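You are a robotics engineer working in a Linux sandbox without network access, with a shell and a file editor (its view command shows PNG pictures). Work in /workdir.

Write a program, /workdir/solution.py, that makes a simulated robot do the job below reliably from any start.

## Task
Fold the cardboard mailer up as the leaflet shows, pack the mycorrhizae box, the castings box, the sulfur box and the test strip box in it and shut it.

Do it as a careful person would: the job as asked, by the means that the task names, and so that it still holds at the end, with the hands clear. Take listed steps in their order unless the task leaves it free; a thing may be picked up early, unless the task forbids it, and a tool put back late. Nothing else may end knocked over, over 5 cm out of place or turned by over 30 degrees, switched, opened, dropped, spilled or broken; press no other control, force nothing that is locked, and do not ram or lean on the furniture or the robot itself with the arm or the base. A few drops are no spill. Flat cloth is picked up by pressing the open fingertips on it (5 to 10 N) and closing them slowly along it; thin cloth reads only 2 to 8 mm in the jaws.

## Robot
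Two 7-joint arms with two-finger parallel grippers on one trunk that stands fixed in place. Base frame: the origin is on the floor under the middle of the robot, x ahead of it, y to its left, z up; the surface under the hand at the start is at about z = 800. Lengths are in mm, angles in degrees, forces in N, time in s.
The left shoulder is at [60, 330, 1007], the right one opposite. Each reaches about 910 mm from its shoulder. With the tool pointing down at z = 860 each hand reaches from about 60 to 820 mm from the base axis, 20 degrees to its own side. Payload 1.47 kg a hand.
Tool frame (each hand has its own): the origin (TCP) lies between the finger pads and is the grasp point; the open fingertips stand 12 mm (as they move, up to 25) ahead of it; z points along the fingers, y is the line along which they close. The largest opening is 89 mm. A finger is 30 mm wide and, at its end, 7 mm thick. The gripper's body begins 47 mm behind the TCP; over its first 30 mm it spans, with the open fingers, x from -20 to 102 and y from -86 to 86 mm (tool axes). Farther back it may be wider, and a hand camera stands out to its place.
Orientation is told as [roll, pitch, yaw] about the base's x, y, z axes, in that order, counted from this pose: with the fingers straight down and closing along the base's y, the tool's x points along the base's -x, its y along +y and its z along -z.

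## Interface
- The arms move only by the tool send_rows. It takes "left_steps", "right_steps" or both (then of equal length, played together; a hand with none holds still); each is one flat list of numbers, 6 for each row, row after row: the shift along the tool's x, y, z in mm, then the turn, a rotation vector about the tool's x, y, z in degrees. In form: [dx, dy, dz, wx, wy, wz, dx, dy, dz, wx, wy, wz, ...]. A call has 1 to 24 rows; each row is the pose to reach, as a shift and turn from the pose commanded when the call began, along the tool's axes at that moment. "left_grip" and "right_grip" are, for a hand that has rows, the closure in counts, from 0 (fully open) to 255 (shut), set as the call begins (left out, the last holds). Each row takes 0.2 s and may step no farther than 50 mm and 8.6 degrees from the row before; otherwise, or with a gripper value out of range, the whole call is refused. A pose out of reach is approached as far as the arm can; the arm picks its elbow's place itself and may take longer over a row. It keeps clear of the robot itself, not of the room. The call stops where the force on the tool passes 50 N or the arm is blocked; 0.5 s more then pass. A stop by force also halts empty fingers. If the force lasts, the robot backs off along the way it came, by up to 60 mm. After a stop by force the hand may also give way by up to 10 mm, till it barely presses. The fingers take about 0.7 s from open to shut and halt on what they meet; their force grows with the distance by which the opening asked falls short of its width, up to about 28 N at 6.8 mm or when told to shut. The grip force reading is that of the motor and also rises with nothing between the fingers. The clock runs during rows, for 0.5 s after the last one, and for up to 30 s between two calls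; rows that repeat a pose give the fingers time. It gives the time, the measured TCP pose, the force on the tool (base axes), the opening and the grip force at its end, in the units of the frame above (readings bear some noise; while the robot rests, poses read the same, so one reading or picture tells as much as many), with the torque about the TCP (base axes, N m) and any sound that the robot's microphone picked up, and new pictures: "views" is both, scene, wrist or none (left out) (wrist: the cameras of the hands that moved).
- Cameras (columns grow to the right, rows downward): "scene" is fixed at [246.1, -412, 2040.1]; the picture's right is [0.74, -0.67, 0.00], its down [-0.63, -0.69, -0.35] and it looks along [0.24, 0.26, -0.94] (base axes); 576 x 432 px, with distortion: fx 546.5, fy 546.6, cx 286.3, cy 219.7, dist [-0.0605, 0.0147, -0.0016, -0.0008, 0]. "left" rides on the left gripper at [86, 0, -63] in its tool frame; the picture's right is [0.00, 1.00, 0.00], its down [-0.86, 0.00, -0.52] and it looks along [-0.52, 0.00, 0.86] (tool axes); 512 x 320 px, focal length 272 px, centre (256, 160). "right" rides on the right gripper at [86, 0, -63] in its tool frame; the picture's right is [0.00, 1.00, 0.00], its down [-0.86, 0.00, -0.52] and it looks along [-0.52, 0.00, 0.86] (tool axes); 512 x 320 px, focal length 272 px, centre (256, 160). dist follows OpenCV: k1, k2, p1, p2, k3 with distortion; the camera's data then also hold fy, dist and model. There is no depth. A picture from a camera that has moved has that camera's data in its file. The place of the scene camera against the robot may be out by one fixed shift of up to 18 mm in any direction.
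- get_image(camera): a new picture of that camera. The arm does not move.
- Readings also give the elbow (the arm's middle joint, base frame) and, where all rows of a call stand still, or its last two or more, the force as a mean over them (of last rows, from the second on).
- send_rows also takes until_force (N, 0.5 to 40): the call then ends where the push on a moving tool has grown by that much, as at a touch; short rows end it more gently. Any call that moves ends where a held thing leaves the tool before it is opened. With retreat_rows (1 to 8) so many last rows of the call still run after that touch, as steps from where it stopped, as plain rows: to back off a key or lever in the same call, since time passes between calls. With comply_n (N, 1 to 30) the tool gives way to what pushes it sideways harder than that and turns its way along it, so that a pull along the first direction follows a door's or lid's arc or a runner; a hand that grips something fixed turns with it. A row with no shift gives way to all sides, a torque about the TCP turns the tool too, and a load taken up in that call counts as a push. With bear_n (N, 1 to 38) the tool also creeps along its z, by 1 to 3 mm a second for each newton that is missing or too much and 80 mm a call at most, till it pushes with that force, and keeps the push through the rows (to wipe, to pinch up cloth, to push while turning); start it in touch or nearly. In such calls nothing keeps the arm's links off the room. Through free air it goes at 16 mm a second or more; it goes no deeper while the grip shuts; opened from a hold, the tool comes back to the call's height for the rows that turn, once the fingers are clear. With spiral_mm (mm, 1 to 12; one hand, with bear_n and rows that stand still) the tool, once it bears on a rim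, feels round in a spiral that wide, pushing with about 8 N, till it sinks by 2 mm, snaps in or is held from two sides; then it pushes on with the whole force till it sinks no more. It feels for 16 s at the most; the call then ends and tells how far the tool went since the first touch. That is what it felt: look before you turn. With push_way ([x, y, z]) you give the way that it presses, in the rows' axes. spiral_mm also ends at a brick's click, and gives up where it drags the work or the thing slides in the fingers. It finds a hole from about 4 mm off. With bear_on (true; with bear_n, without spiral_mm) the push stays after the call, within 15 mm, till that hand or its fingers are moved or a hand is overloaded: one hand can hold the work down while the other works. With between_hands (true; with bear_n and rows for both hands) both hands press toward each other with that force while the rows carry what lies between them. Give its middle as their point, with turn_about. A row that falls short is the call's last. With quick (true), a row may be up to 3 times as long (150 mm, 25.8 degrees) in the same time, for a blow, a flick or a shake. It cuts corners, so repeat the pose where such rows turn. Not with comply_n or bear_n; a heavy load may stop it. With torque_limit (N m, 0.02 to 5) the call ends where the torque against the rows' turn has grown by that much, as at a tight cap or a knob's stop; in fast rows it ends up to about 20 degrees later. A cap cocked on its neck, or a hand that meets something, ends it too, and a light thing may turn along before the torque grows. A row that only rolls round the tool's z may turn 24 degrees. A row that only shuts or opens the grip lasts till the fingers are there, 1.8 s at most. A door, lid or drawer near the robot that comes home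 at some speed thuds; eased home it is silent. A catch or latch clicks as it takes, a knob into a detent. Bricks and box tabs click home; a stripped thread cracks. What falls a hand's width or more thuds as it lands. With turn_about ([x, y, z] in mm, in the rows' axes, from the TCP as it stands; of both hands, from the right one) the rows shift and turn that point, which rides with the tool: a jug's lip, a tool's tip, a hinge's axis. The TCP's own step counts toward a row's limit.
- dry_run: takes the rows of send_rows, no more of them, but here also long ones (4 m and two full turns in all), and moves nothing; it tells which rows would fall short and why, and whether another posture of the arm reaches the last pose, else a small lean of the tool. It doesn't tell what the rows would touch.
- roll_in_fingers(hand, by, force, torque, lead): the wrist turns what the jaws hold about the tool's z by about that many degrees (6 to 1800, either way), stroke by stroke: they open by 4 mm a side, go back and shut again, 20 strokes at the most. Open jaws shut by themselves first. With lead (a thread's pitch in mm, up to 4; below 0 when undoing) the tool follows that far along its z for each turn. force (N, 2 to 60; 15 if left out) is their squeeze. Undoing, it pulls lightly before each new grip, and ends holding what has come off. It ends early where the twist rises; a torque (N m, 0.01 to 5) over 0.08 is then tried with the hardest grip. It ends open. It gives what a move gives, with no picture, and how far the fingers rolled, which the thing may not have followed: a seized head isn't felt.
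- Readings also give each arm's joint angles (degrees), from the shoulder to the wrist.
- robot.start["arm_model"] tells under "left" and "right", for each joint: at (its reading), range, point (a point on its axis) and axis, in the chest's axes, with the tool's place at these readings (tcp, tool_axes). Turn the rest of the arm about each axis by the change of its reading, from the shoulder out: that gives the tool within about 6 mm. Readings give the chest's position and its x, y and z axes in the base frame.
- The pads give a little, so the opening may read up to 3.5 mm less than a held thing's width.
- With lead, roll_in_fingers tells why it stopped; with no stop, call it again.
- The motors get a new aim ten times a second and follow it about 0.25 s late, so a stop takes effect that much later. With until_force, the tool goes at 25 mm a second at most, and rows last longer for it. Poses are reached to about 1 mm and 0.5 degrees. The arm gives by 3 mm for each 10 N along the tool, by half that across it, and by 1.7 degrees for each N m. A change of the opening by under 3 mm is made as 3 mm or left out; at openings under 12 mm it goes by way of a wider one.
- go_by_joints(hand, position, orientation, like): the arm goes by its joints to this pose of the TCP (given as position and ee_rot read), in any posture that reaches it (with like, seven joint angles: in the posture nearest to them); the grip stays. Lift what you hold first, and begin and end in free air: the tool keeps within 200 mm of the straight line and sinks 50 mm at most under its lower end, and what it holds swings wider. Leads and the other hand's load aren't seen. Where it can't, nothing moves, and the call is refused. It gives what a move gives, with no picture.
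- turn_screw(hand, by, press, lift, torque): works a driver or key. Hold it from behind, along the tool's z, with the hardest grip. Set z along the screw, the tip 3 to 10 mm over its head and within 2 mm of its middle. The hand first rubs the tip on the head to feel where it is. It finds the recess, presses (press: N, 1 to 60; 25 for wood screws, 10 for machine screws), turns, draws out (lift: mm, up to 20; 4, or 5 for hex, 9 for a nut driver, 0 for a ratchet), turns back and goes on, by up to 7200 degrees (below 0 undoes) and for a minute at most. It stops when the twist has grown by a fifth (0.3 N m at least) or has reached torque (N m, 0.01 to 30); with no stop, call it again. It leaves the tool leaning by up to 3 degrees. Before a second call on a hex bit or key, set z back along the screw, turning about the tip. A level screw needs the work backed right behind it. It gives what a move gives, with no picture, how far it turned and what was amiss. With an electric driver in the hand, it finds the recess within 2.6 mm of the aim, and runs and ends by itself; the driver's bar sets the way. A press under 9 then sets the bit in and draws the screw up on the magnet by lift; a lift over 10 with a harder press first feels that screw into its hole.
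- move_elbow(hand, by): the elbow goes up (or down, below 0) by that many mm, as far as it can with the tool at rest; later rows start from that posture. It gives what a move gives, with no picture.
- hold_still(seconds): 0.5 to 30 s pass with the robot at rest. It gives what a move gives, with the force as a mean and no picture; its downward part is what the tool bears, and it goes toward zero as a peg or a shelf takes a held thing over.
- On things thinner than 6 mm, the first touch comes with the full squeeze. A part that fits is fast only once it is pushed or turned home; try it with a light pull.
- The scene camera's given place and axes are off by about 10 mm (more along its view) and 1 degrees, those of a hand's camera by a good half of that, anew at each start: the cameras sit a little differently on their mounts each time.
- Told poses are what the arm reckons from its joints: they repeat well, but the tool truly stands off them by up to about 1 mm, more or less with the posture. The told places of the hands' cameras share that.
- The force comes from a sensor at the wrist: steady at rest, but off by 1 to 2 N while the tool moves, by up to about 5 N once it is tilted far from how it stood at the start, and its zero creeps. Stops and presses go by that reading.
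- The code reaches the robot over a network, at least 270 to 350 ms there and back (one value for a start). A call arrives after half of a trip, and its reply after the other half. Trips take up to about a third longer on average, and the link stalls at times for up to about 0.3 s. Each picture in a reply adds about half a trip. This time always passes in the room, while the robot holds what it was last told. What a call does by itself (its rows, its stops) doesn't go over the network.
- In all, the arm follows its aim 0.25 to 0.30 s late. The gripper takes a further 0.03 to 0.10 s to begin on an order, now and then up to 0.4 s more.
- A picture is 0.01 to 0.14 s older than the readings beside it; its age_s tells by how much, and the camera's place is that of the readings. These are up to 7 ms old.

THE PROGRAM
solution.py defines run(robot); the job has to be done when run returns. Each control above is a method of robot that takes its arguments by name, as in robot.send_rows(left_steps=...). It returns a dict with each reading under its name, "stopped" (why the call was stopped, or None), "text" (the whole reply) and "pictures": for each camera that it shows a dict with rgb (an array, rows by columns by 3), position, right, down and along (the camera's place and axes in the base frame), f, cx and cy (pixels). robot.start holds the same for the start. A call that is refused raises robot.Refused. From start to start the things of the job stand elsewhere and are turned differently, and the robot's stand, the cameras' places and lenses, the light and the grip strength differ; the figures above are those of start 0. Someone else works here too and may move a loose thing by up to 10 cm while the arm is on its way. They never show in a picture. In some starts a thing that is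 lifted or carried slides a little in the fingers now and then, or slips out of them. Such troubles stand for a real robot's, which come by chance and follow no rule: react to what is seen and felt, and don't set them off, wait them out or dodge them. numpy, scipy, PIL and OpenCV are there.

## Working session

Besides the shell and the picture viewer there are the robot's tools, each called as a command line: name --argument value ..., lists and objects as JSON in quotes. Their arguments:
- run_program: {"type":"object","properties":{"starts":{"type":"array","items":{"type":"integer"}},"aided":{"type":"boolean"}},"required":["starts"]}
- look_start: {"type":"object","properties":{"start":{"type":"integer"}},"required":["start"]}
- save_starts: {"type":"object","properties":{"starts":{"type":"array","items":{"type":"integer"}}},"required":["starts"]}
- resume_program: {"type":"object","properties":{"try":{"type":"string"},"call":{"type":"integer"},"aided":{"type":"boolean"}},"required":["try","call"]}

Start 0 reads:
t: 0.0
left_position: [360.2, 154.1, 1105.7]
left_ee_rot: [0.0, 0.0, 0.0]
left_force: [0.0, 0.0, 0.0]
left_wrist_torque: [0.0, 0.0, 0.0]
left_width: 88.8
left_grip_force: 0.0
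left_joint angles: [61.1, -27.4, -22.8, 117.8, -10.3, 87.8, -138.9]
left_elbow: [32.9, 419.9, 1289.1]
right_position: [403.2, -227.2, 1035.4]
right_ee_rot: [0.2, -0.1, -0.1]
right_force: [0.0, 0.0, 0.0]
right_wrist_torque: [0.0, 0.0, 0.0]
right_width: 88.8
right_grip_force: 0.0
right_joint angles: [77.3, -37.8, -46.1, 127.1, -26.4, 81.9, -138.1]
right_elbow: [63.9, -484.8, 1260.8]
chest position: [-0.2, 0.0, 1007.0]
chest axes: [[1.0, -0.0002, 0.0], [0.0002, 1.0, 0.0], [0.0, 0.0, 1.0]]
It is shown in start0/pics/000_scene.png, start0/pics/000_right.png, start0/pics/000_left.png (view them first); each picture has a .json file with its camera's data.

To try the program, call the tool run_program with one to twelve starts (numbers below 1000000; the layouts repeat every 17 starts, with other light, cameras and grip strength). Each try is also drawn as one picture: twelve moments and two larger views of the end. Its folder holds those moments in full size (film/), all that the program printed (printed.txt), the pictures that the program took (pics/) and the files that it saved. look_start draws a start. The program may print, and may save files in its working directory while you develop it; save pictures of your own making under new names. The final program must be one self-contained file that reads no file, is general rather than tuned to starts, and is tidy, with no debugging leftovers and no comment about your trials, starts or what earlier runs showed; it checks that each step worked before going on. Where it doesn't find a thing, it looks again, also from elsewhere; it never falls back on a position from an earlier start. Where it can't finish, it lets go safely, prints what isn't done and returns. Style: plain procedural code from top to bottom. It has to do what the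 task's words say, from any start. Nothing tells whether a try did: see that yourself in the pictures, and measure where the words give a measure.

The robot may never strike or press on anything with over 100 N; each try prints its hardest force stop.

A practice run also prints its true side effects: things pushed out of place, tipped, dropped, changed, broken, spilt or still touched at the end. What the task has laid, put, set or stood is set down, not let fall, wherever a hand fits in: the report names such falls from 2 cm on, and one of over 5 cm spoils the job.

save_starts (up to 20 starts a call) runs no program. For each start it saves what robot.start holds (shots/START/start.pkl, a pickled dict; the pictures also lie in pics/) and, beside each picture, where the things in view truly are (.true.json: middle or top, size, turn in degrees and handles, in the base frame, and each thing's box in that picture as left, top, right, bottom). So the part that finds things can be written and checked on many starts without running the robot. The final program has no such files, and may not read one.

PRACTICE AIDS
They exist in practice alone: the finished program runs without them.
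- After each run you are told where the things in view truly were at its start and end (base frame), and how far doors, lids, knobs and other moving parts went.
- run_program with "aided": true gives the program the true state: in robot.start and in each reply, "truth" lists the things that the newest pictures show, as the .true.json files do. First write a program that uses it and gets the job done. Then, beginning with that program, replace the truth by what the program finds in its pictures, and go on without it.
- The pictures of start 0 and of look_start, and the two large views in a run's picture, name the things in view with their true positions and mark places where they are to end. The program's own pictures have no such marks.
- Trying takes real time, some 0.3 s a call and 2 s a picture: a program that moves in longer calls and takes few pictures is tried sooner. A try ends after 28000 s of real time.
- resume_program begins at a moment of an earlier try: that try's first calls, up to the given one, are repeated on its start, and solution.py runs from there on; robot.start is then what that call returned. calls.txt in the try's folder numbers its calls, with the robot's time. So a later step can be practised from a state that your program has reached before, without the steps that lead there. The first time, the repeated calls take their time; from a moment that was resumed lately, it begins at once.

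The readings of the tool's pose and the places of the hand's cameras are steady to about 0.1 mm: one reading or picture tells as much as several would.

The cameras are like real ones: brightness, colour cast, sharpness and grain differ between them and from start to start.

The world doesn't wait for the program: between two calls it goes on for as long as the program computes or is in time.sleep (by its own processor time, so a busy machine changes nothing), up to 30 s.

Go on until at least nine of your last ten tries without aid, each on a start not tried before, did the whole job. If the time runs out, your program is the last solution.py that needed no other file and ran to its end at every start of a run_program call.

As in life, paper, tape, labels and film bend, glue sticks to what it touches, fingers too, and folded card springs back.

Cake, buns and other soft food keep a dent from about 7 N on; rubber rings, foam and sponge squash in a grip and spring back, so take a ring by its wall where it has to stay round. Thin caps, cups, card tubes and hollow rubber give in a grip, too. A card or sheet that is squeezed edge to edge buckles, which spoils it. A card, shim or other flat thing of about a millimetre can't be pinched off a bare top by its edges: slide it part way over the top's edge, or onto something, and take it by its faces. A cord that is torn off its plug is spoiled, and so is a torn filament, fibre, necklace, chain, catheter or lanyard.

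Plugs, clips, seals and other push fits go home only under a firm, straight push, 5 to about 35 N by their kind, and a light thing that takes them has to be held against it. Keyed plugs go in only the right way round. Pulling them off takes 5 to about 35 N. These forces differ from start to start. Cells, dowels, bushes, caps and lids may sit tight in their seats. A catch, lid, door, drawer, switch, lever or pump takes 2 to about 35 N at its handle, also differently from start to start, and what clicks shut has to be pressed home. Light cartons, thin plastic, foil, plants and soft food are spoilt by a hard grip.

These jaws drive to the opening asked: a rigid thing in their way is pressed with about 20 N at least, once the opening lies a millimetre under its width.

```bash
cd /workdir; ls -laR . | head -50; cat start0/pics/*.json; nproc; free -g; python3 -c "import cv2, scipy, numpy; print(cv2.__version__, scipy.__version__, numpy.__version__)"
```

```text
.:
total 16
drwxr-xr-x  4 agent agent 4096 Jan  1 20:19 .
drwxr-xr-x 22 root  root  4096 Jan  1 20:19 ..
drwxr-xr-x  2 agent agent 4096 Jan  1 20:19 pics
drwxr-xr-x  3 agent agent 4096 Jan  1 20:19 start0

./pics:
total 8
drwxr-xr-x 2 agent agent 4096 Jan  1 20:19 .
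drwxr-xr-x 4 agent agent 4096 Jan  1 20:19 ..

./start0:
total 12
drwxr-xr-x 3 agent agent 4096 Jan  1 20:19 .
drwxr-xr-x 4 agent agent 4096 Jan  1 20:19 ..
drwxr-xr-x 2 agent agent 4096 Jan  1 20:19 pics

./start0/pics:
total 984
drwxr-xr-x 2 agent agent   4096 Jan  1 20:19 .
drwxr-xr-x 3 agent agent   4096 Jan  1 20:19 ..
-rw-r--r-- 1 agent agent    191 Jan  1  1970 000_left.json
-rw-r--r-- 1 agent agent 299914 Jan  1  1970 000_left.png
-rw-r--r-- 1 agent agent    192 Jan  1  1970 000_right.json
-rw-r--r-- 1 agent agent 272077 Jan  1  1970 000_right.png
-rw-r--r-- 1 agent agent    275 Jan  1  1970 000_scene.json
-rw-r--r-- 1 agent agent 406530 Jan  1  1970 000_scene.png
{"position": [274.4, 154.6, 1170.2], "right": [-0.0004, 1.0, -0.0], "down": [0.8554, 0.0004, 0.5179], "along": [0.5179, 0.0002, -0.8554], "f": 271.6, "cx": 256.0, "cy": 160.0, "age_s": 0.048}{"position": [316.8, -228.9, 1099.0], "right": [0.0014, 1.0, 0.003], "down": [0.8548, -0.0029, 0.5189], "along": [0.5189, 0.0019, -0.8548], "f": 271.6, "cx": 256.0, "cy": 160.0, "age_s": 0.05}{"position": [246.1, -412.0, 2040.1], "right": [0.7399, -0.6727, 0.0], "down": [-0.6293, -0.692, -0.3537], "along": [0.238, 0.2617, -0.9354], "f": 546.5, "cx": 286.3, "cy": 219.7, "fy": 546.6, "dist": [-0.0605, 0.0147, -0.0016, -0.0008, 0], "model": "radial", "age_s": 0.114}2
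               total        used        free      shared  buff/cache   available
Mem:               3           0           3           0           0           3
Swap:              0           0           0
4.12.0 1.16.1 2.3.5
```

View /workdir/start0/pics/000_scene.png

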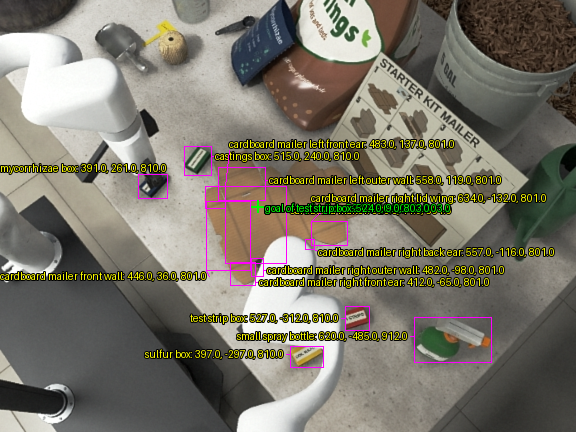

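View /workdir/start0/pics/000_right.png

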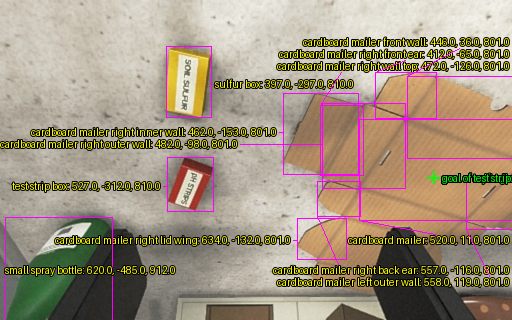

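View /workdir/start0/pics/000_left.png

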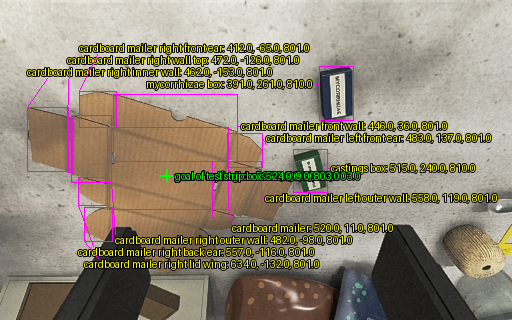

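save_starts --starts '[0,1,2,3,4,5,6,7,8,9,10,11,12,13,14,15,16]'

```text
shots/0: start.pkl, pics/000_scene.true.json, pics/000_right.true.json, pics/000_left.true.json
shots/1: start.pkl, pics/000_scene.true.json, pics/000_right.true.json, pics/000_left.true.json
shots/2: start.pkl, pics/000_scene.true.json, pics/000_right.true.json, pics/000_left.true.json
shots/3: start.pkl, pics/000_scene.true.json, pics/000_right.true.json, pics/000_left.true.json
shots/4: start.pkl, pics/000_scene.true.json, pics/000_right.true.json, pics/000_left.true.json
shots/5: start.pkl, pics/000_scene.true.json, pics/000_right.true.json, pics/000_left.true.json
shots/6: start.pkl, pics/000_scene.true.json, pics/000_right.true.json, pics/000_left.true.json
shots/7: start.pkl, pics/000_scene.true.json, pics/000_right.true.json, pics/000_left.true.json
shots/8: start.pkl, pics/000_scene.true.json, pics/000_right.true.json, pics/000_left.true.json
shots/9: start.pkl, pics/000_scene.true.json, pics/000_right.true.json, pics/000_left.true.json
shots/10: start.pkl, pics/000_scene.true.json, pics/000_right.true.json, pics/000_left.true.json
shots/11: start.pkl, pics/000_scene.true.json, pics/000_right.true.json, pics/000_left.true.json
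shots/12: start.pkl, pics/000_scene.true.json, pics/000_right.true.json, pics/000_left.true.json
shots/13: start.pkl, pics/000_scene.true.json, pics/000_right.true.json, pics/000_left.true.json
shots/14: start.pkl, pics/000_scene.true.json, pics/000_right.true.json, pics/000_left.true.json
shots/15: start.pkl, pics/000_scene.true.json, pics/000_right.true.json, pics/000_left.true.json
shots/16: start.pkl, pics/000_scene.true.json, pics/000_right.true.json, pics/000_left.true.json
```

```bash
cd /workdir; ls -R shots/0; cat shots/0/pics/000_scene.true.json; python3 -c "
import pickle
s=pickle.load(open('shots/0/start.pkl','rb'))
for k,v in s.items():
    if k=='pictures':
        for c,p in v.items(): print(c,{a:(b if a!='rgb' else b.shape) for a,b in p.items()})
    else: print(k,v)
"
```

```text
shots/0:
pics
start.pkl

shots/0/pics:
000_left.json
000_left.png
000_left.true.json
000_right.json
000_right.png
000_right.true.json
000_scene.json
000_scene.png
000_scene.true.json
{"time_s": 0.0, "things": [{"name": "cardboard mailer", "centre": [520.0, 11.0, 801.0], "size": [176.0, 103.0, 3.0], "yaw": -109.0, "tilt": 0, "foot_top_z": [800.0, 803.0], "box": [225, 186, 286, 263]}, {"name": "mycorrhizae box", "centre": [391.0, 261.0, 810.0], "size": [62.0, 38.0, 20.0], "yaw": 11.0, "tilt": 0, "foot_top_z": [800.0, 820.0], "box": [138, 174, 167, 198]}, {"name": "cardboard mailer inside", "top": [524.0, 9.0, 803.0], "size": [132.0, 76.0], "yaw": -109.0}, {"name": "castings box", "centre": [515.0, 240.0, 810.0], "size": [62.0, 38.0, 20.0], "yaw": 17.0, "tilt": 0, "foot_top_z": [800.0, 820.0], "box": [184, 146, 211, 175]}, {"name": "sulfur box", "centre": [397.0, -297.0, 810.0], "size": [62.0, 38.0, 20.0], "yaw": -13.0, "tilt": 0, "foot_top_z": [800.0, 820.0], "box": [290, 346, 323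, 367]}, {"name": "test strip box", "centre": [527.0, -312.0, 810.0], "size": [62.0, 38.0, 20.0], "yaw": -25.0, "tilt": 0, "foot_top_z": [800.0, 820.0], "box": [345, 306, 369, 330]}, {"name": "cardboard mailer right inner wall", "centre": [462.0, -153.0, 801.0], "handles": [[456.0, -171.0, 801.0]], "moves": "turns", "axis": [-0.94, 0.33, 0.0], "pivot": [471.0, -129.0, 801.0], "now": -0.0, "shut_open": [90.0, 0.0]}, {"name": "cardboard mailer right wall top", "centre": [472.0, -126.0, 801.0], "moves": "turns", "axis": [-0.94, 0.33, 0.0], "pivot": [473.0, -123.0, 801.0], "now": -0.0, "shut_open": [90.0, 0.0]}, {"name": "cardboard mailer right outer wall", "centre": [482.0, -98.0, 801.0], "moves": "turns", "axis": [-0.94, 0.33, 0.0], "pivot": [491.0, -73.0, 801.0], "now": -0.0, "shut_open": [90.0, 0.0], "box": [251, 258, 263, 276]}, {"name": "cardboard mailer right front ear", "centre": [412.0, -65.0, 801.0], "handles": [[410.0, -83.0, 801.0]], "moves": "turns", "axis": [-0.94, 0.33, 0.0], "pivot": [417.0, -43.0, 801.0], "now": -0.0, "shut_open": [90.0, 0.0], "box": [230, 262, 255, 285]}, {"name": "cardboard mailer right back ear", "centre": [557.0, -116.0, 801.0], "handles": [[547.0, -131.0, 801.0]], "moves": "turns", "axis": [-0.94, 0.33, 0.0], "pivot": [566.0, -96.0, 801.0], "now": 0.0, "shut_open": [90.0, 0.0], "box": [305, 239, 314, 249]}, {"name": "cardboard mailer left front ear", "centre": [483.0, 137.0, 801.0], "handles": [[492.0, 152.0, 801.0]], "moves": "turns", "axis": [0.94, -0.33, 0.0], "pivot": [474.0, 117.0, 801.0], "now": -0.0, "shut_open": [90.0, 0.0], "box": [205, 186, 225, 208]}, {"name": "cardboard mailer front wall", "centre": [446.0, 36.0, 801.0], "moves": "turns", "axis": [0.33, 0.94, 0.0], "pivot": [471.0, 28.0, 801.0], "now": 0.0, "shut_open": [90.0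, 0.0], "box": [206, 201, 250, 270]}, {"name": "cardboard mailer right lid wing", "centre": [634.0, -132.0, 801.0], "handles": [[639.0, -151.0, 801.0]], "moves": "turns", "axis": [-0.94, 0.33, 0.0], "pivot": [638.0, -113.0, 801.0], "now": 0.0, "shut_open": [90.0, 0.0], "box": [311, 221, 347, 245]}, {"name": "small spray bottle", "centre": [620.0, -485.0, 912.0], "size": [99.0, 52.0, 225.0], "yaw": 110.0, "tilt": 0, "foot_top_z": [800.0, 1025.0], "box": [414, 317, 491, 362]}, {"name": "cardboard mailer left outer wall", "centre": [558.0, 119.0, 801.0], "moves": "turns", "axis": [0.94, -0.33, 0.0], "pivot": [549.0, 94.0, 801.0], "now": -0.0, "shut_open": [90.0, 0.0], "box": [218, 167, 265, 200]}]}stopped None
text t: 0.0
left_position: [360.2, 154.1, 1105.7]
left_ee_rot: [0.0, 0.0, 0.0]
left_force: [0.0, 0.0, 0.0]
left_wrist_torque: [0.0, 0.0, 0.0]
left_width: 88.8
left_grip_force: 0.0
left_joint angles: [61.1, -27.4, -22.8, 117.8, -10.3, 87.8, -138.9]
left_elbow: [32.9, 419.9, 1289.1]
right_position: [403.2, -227.2, 1035.4]
right_ee_rot: [0.2, -0.1, -0.1]
right_force: [0.0, 0.0, 0.0]
right_wrist_torque: [0.0, 0.0, 0.0]
right_width: 88.8
right_grip_force: 0.0
right_joint angles: [77.3, -37.8, -46.1, 127.1, -26.4, 81.9, -138.1]
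right_elbow: [63.9, -484.8, 1260.8]
chest position: [-0.2, 0.0, 1007.0]
chest axes: [[1.0, -0.0002, 0.0], [0.0002, 1.0, 0.0], [0.0, 0.0, 1.0]]
t 0.0
left_position [360.2, 154.1, 1105.7]
left_ee_rot [0.0, 0.0, 0.0]
left_force [0.0, 0.0, 0.0]
left_wrist_torque [0.0, 0.0, 0.0]
left_width 88.8
left_grip_force 0.0
left_joint angles [61.1, -27.4, -22.8, 117.8, -10.3, 87.8, -138.9]
left_elbow [32.9, 419.9, 1289.1]
right_position [403.2, -227.2, 1035.4]
right_ee_rot [0.2, -0.1, -0.1]
right_force [0.0, 0.0, 0.0]
right_wrist_torque [0.0, 0.0, 0.0]
right_width 88.8
right_grip_force 0.0
right_joint angles [77.3, -37.8, -46.1, 127.1, -26.4, 81.9, -138.1]
right_elbow [63.9, -484.8, 1260.8]
chest position [-0.2, 0.0, 1007.0]
chest axes [[1.0, -0.0002, 0.0], [0.0002, 1.0, 0.0], [0.0, 0.0, 1.0]]
scene {'position': array([ 246.1, -412. , 2040.1]), 'right': array([ 0.7399, -0.6727,  0.    ]), 'down': array([-0.6293, -0.692 , -0.3537]), 'along': array([ 0.238 ,  0.2617, -0.9354]), 'f': 546.5, 'cx': 286.3, 'cy': 219.7, 'fy': 546.6, 'dist': array([-0.0605,  0.0147, -0.0016, -0.0008,  0.    ]), 'model': 'radial', 'age_s': 0.114, 'rgb': (432, 576, 3)}
right {'position': array([ 316.8, -228.9, 1099. ]), 'right': array([0.0014, 1.    , 0.003 ]), 'down': array([ 0.8548, -0.0029,  0.5189]), 'along': array([ 0.5189,  0.0019, -0.8548]), 'f': 271.6, 'cx': 256.0, 'cy': 160.0, 'age_s': 0.05, 'rgb': (320, 512, 3)}
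left {'position': array([ 274.4,  154.6, 1170.2]), 'right': array([-4.e-04,  1.e+00, -0.e+00]), 'down': array([8.554e-01, 4.000e-04, 5.179e-01]), 'along': array([ 5.179e-01,  2.000e-04, -8.554e-01]), 'f': 271.6, 'cx': 256.0, 'cy': 160.0, 'age_s': 0.048, 'rgb': (320, 512, 3)}
arm_model {'left': {'at': [61.11, -27.42, -22.82, 117.78, -10.27, 87.79, -138.93], 'range': [[-175.0, 175.0], [-116.0, 118.0], [-175.0, 175.0], [-3.0, 181.0], [-175.0, 175.0], [-95.0, 178.0], [-175.0, 175.0]], 'point': [[60.0, 330.0, 0.0], [60.0, 330.0, 0.0], [-5.2, 448.1, 260.1], [33.4, 420.4, 282.4], [302.9, 204.2, 345.5], [302.9, 204.2, 345.5], [360.2, 154.3, 248.5]], 'axis': [[0.0, 0.0, -1.0], [0.8755, 0.4831, 0.0], [0.2225, -0.4032, -0.8877], [0.6407, 0.7467, -0.1786], [-0.7538, 0.656, 0.0383], [0.6564, 0.7544, -0.0004], [0.0, 0.0005, 1.0]], 'slides': [False, False, False, False, False, False, False], 'tcp': [360.2, 154.2, 98.7], 'tool_axes': [[-1.0, -0.0008, 0.0], [-0.0008, 1.0, -0.0005], [0.0, -0.0005, -1.0]]}, 'right': {'at': [77.3, -37.81, -46.12, 127.14, -26.43, 81.89, -138.12], 'range': [[-175.0, 175.0], [-116.0, 118.0], [-175.0, 175.0], [-3.0, 181.0], [-175.0, 175.0], [-95.0, 178.0], [-175.0, 175.0]], 'point': [[60.0, -330.0, 0.0], [60.0, -330.0, 0.0], [20.5, -505.2, 231.5], [63.7, -485.5, 253.8], [346.7, -278.6, 275.1], [346.7, -278.6, 275.1], [403.4, -227.6, 178.3]], 'axis': [[0.0, 0.0, 1.0], [-0.9755, 0.2199, 0.0], [-0.1348, -0.598, 0.7901], [-0.551, 0.7079, 0.4418], [0.7379, 0.6606, -0.1383], [-0.6669, 0.7451, 0.0011], [0.0013, 0.0026, -1.0]], 'slides': [False, False, False, False, False, False, False], 'tcp': [403.6, -227.2, 28.5], 'tool_axes': [[-1.0, 0.0008, -0.0013], [0.0008, 1.0, 0.0026], [0.0013, 0.0026, -1.0]]}}
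```

```bash
cd /workdir; mkdir -p v; python3 -c "
from PIL import Image
import pickle
for s in [0]:
    d=pickle.load(open(f'shots/{s}/start.pkl','rb'))
    for c,p in d['pictures'].items():
        im=Image.fromarray(p['rgb']); im=im.resize((im.width*3,im.height*3),Image.LANCZOS); im.save(f'v/s{s}_{c}.png')
ims=[Image.open(f'shots/{s}/pics/000_scene.png') for s in range(17)]
for k in range(2):
    W=Image.new('RGB',(576*3,432*3))
    for i,im in enumerate(ims[k*9:k*9+9]): W.paste(im,(576*(i%3),432*(i//3)))
    W.save(f'v/all{k}.png')
"
python3 - <<'E'
import json
for c in ['left','right']:
    for t in json.load(open(f'/workdir/shots/0/pics/000_{c}.true.json'))['things']: print(c,t)
E
```

```text
left {'name': 'cardboard mailer', 'centre': [520.0, 11.0, 801.0], 'size': [176.0, 103.0, 3.0], 'yaw': -109.0, 'tilt': 0, 'foot_top_z': [800.0, 803.0], 'box': [107, 127, 228, 209]}
left {'name': 'mycorrhizae box', 'centre': [391.0, 261.0, 810.0], 'size': [62.0, 38.0, 20.0], 'yaw': 11.0, 'tilt': 0, 'foot_top_z': [800.0, 820.0], 'box': [319, 66, 353, 120]}
left {'name': 'cardboard mailer inside', 'top': [524.0, 9.0, 803.0], 'size': [132.0, 76.0], 'yaw': -109.0}
left {'name': 'castings box', 'centre': [515.0, 240.0, 810.0], 'size': [62.0, 38.0, 20.0], 'yaw': 17.0, 'tilt': 0, 'foot_top_z': [800.0, 820.0], 'box': [293, 149, 327, 192]}
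left {'name': 'sulfur box', 'centre': [397.0, -297.0, 810.0], 'size': [62.0, 38.0, 20.0], 'yaw': -13.0, 'tilt': 0, 'foot_top_z': [800.0, 820.0]}
left {'name': 'test strip box', 'centre': [527.0, -312.0, 810.0], 'size': [62.0, 38.0, 20.0], 'yaw': -25.0, 'tilt': 0, 'foot_top_z': [800.0, 820.0]}
left {'name': 'cardboard mailer right inner wall', 'centre': [462.0, -153.0, 801.0], 'handles': [[456.0, -171.0, 801.0]], 'moves': 'turns', 'axis': [-0.94, 0.33, 0.0], 'pivot': [471.0, -129.0, 801.0], 'now': -0.0, 'shut_open': [90.0, 0.0], 'box': [27, 107, 68, 171]}
left {'name': 'cardboard mailer right wall top', 'centre': [472.0, -126.0, 801.0], 'moves': 'turns', 'axis': [-0.94, 0.33, 0.0], 'pivot': [473.0, -123.0, 801.0], 'now': -0.0, 'shut_open': [90.0, 0.0], 'box': [67, 117, 72, 172]}
left {'name': 'cardboard mailer right outer wall', 'centre': [482.0, -98.0, 801.0], 'moves': 'turns', 'axis': [-0.94, 0.33, 0.0], 'pivot': [491.0, -73.0, 801.0], 'now': -0.0, 'shut_open': [90.0, 0.0], 'box': [71, 115, 111, 182]}
left {'name': 'cardboard mailer right front ear', 'centre': [412.0, -65.0, 801.0], 'handles': [[410.0, -83.0, 801.0]], 'moves': 'turns', 'axis': [-0.94, 0.33, 0.0], 'pivot': [417.0, -43.0, 801.0], 'now': -0.0, 'shut_open': [90.0, 0.0], 'box': [79, 91, 116, 127]}
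left {'name': 'cardboard mailer right back ear', 'centre': [557.0, -116.0, 801.0], 'handles': [[547.0, -131.0, 801.0]], 'moves': 'turns', 'axis': [-0.94, 0.33, 0.0], 'pivot': [566.0, -96.0, 801.0], 'now': 0.0, 'shut_open': [90.0, 0.0], 'box': [78, 177, 109, 205]}
left {'name': 'cardboard mailer left front ear', 'centre': [483.0, 137.0, 801.0], 'handles': [[492.0, 152.0, 801.0]], 'moves': 'turns', 'axis': [0.94, -0.33, 0.0], 'pivot': [474.0, 117.0, 801.0], 'now': -0.0, 'shut_open': [90.0, 0.0], 'box': [227, 133, 262, 167]}
left {'name': 'cardboard mailer front wall', 'centre': [446.0, 36.0, 801.0], 'moves': 'turns', 'axis': [0.33, 0.94, 0.0], 'pivot': [471.0, 28.0, 801.0], 'now': 0.0, 'shut_open': [90.0, 0.0], 'box': [113, 94, 237, 161]}
left {'name': 'cardboard mailer right lid wing', 'centre': [634.0, -132.0, 801.0], 'handles': [[639.0, -151.0, 801.0]], 'moves': 'turns', 'axis': [-0.94, 0.33, 0.0], 'pivot': [638.0, -113.0, 801.0], 'now': 0.0, 'shut_open': [90.0, 0.0], 'box': [84, 207, 112, 241]}
left {'name': 'small spray bottle', 'centre': [620.0, -485.0, 912.0], 'size': [99.0, 52.0, 225.0], 'yaw': 110.0, 'tilt': 0, 'foot_top_z': [800.0, 1025.0]}
left {'name': 'cardboard mailer left outer wall', 'centre': [558.0, 119.0, 801.0], 'moves': 'turns', 'axis': [0.94, -0.33, 0.0], 'pivot': [549.0, 94.0, 801.0], 'now': -0.0, 'shut_open': [90.0, 0.0], 'box': [212, 161, 261, 217]}
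right {'name': 'cardboard mailer', 'centre': [520.0, 11.0, 801.0], 'size': [176.0, 103.0, 3.0], 'yaw': -109.0, 'tilt': 0, 'foot_top_z': [800.0, 803.0], 'box': [359, 119, 512, 220]}
right {'name': 'mycorrhizae box', 'centre': [391.0, 261.0, 810.0], 'size': [62.0, 38.0, 20.0], 'yaw': 11.0, 'tilt': 0, 'foot_top_z': [800.0, 820.0]}
right {'name': 'cardboard mailer inside', 'top': [524.0, 9.0, 803.0], 'size': [132.0, 76.0], 'yaw': -109.0}
right {'name': 'castings box', 'centre': [515.0, 240.0, 810.0], 'size': [62.0, 38.0, 20.0], 'yaw': 17.0, 'tilt': 0, 'foot_top_z': [800.0, 820.0]}
right {'name': 'sulfur box', 'centre': [397.0, -297.0, 810.0], 'size': [62.0, 38.0, 20.0], 'yaw': -13.0, 'tilt': 0, 'foot_top_z': [800.0, 820.0], 'box': [166, 46, 211, 117]}
right {'name': 'test strip box', 'centre': [527.0, -312.0, 810.0], 'size': [62.0, 38.0, 20.0], 'yaw': -25.0, 'tilt': 0, 'foot_top_z': [800.0, 820.0], 'box': [167, 157, 213, 211]}
right {'name': 'cardboard mailer right inner wall', 'centre': [462.0, -153.0, 801.0], 'handles': [[456.0, -171.0, 801.0]], 'moves': 'turns', 'axis': [-0.94, 0.33, 0.0], 'pivot': [471.0, -129.0, 801.0], 'now': -0.0, 'shut_open': [90.0, 0.0], 'box': [283, 93, 358, 174]}
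right {'name': 'cardboard mailer right wall top', 'centre': [472.0, -126.0, 801.0], 'moves': 'turns', 'axis': [-0.94, 0.33, 0.0], 'pivot': [473.0, -123.0, 801.0], 'now': -0.0, 'shut_open': [90.0, 0.0], 'box': [320, 105, 363, 175]}
right {'name': 'cardboard mailer right outer wall', 'centre': [482.0, -98.0, 801.0], 'moves': 'turns', 'axis': [-0.94, 0.33, 0.0], 'pivot': [491.0, -73.0, 801.0], 'now': -0.0, 'shut_open': [90.0, 0.0], 'box': [322, 103, 405, 188]}
right {'name': 'cardboard mailer right front ear', 'centre': [412.0, -65.0, 801.0], 'handles': [[410.0, -83.0, 801.0]], 'moves': 'turns', 'axis': [-0.94, 0.33, 0.0], 'pivot': [417.0, -43.0, 801.0], 'now': -0.0, 'shut_open': [90.0, 0.0], 'box': [375, 72, 436, 118]}
right {'name': 'cardboard mailer right back ear', 'centre': [557.0, -116.0, 801.0], 'handles': [[547.0, -131.0, 801.0]], 'moves': 'turns', 'axis': [-0.94, 0.33, 0.0], 'pivot': [566.0, -96.0, 801.0], 'now': 0.0, 'shut_open': [90.0, 0.0], 'box': [317, 181, 360, 216]}
right {'name': 'cardboard mailer left front ear', 'centre': [483.0, 137.0, 801.0], 'handles': [[492.0, 152.0, 801.0]], 'moves': 'turns', 'axis': [0.94, -0.33, 0.0], 'pivot': [474.0, 117.0, 801.0], 'now': -0.0, 'shut_open': [90.0, 0.0]}
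right {'name': 'cardboard mailer front wall', 'centre': [446.0, 36.0, 801.0], 'moves': 'turns', 'axis': [0.33, 0.94, 0.0], 'pivot': [471.0, 28.0, 801.0], 'now': 0.0, 'shut_open': [90.0, 0.0], 'box': [407, 76, 512, 158]}
right {'name': 'cardboard mailer right lid wing', 'centre': [634.0, -132.0, 801.0], 'handles': [[639.0, -151.0, 801.0]], 'moves': 'turns', 'axis': [-0.94, 0.33, 0.0], 'pivot': [638.0, -113.0, 801.0], 'now': 0.0, 'shut_open': [90.0, 0.0], 'box': [297, 218, 346, 259]}
right {'name': 'small spray bottle', 'centre': [620.0, -485.0, 912.0], 'size': [99.0, 52.0, 225.0], 'yaw': 110.0, 'tilt': 0, 'foot_top_z': [800.0, 1025.0], 'box': [5, 217, 112, 320]}
right {'name': 'cardboard mailer left outer wall', 'centre': [558.0, 119.0, 801.0], 'moves': 'turns', 'axis': [0.94, -0.33, 0.0], 'pivot': [549.0, 94.0, 801.0], 'now': -0.0, 'shut_open': [90.0, 0.0], 'box': [466, 175, 512, 229]}
```

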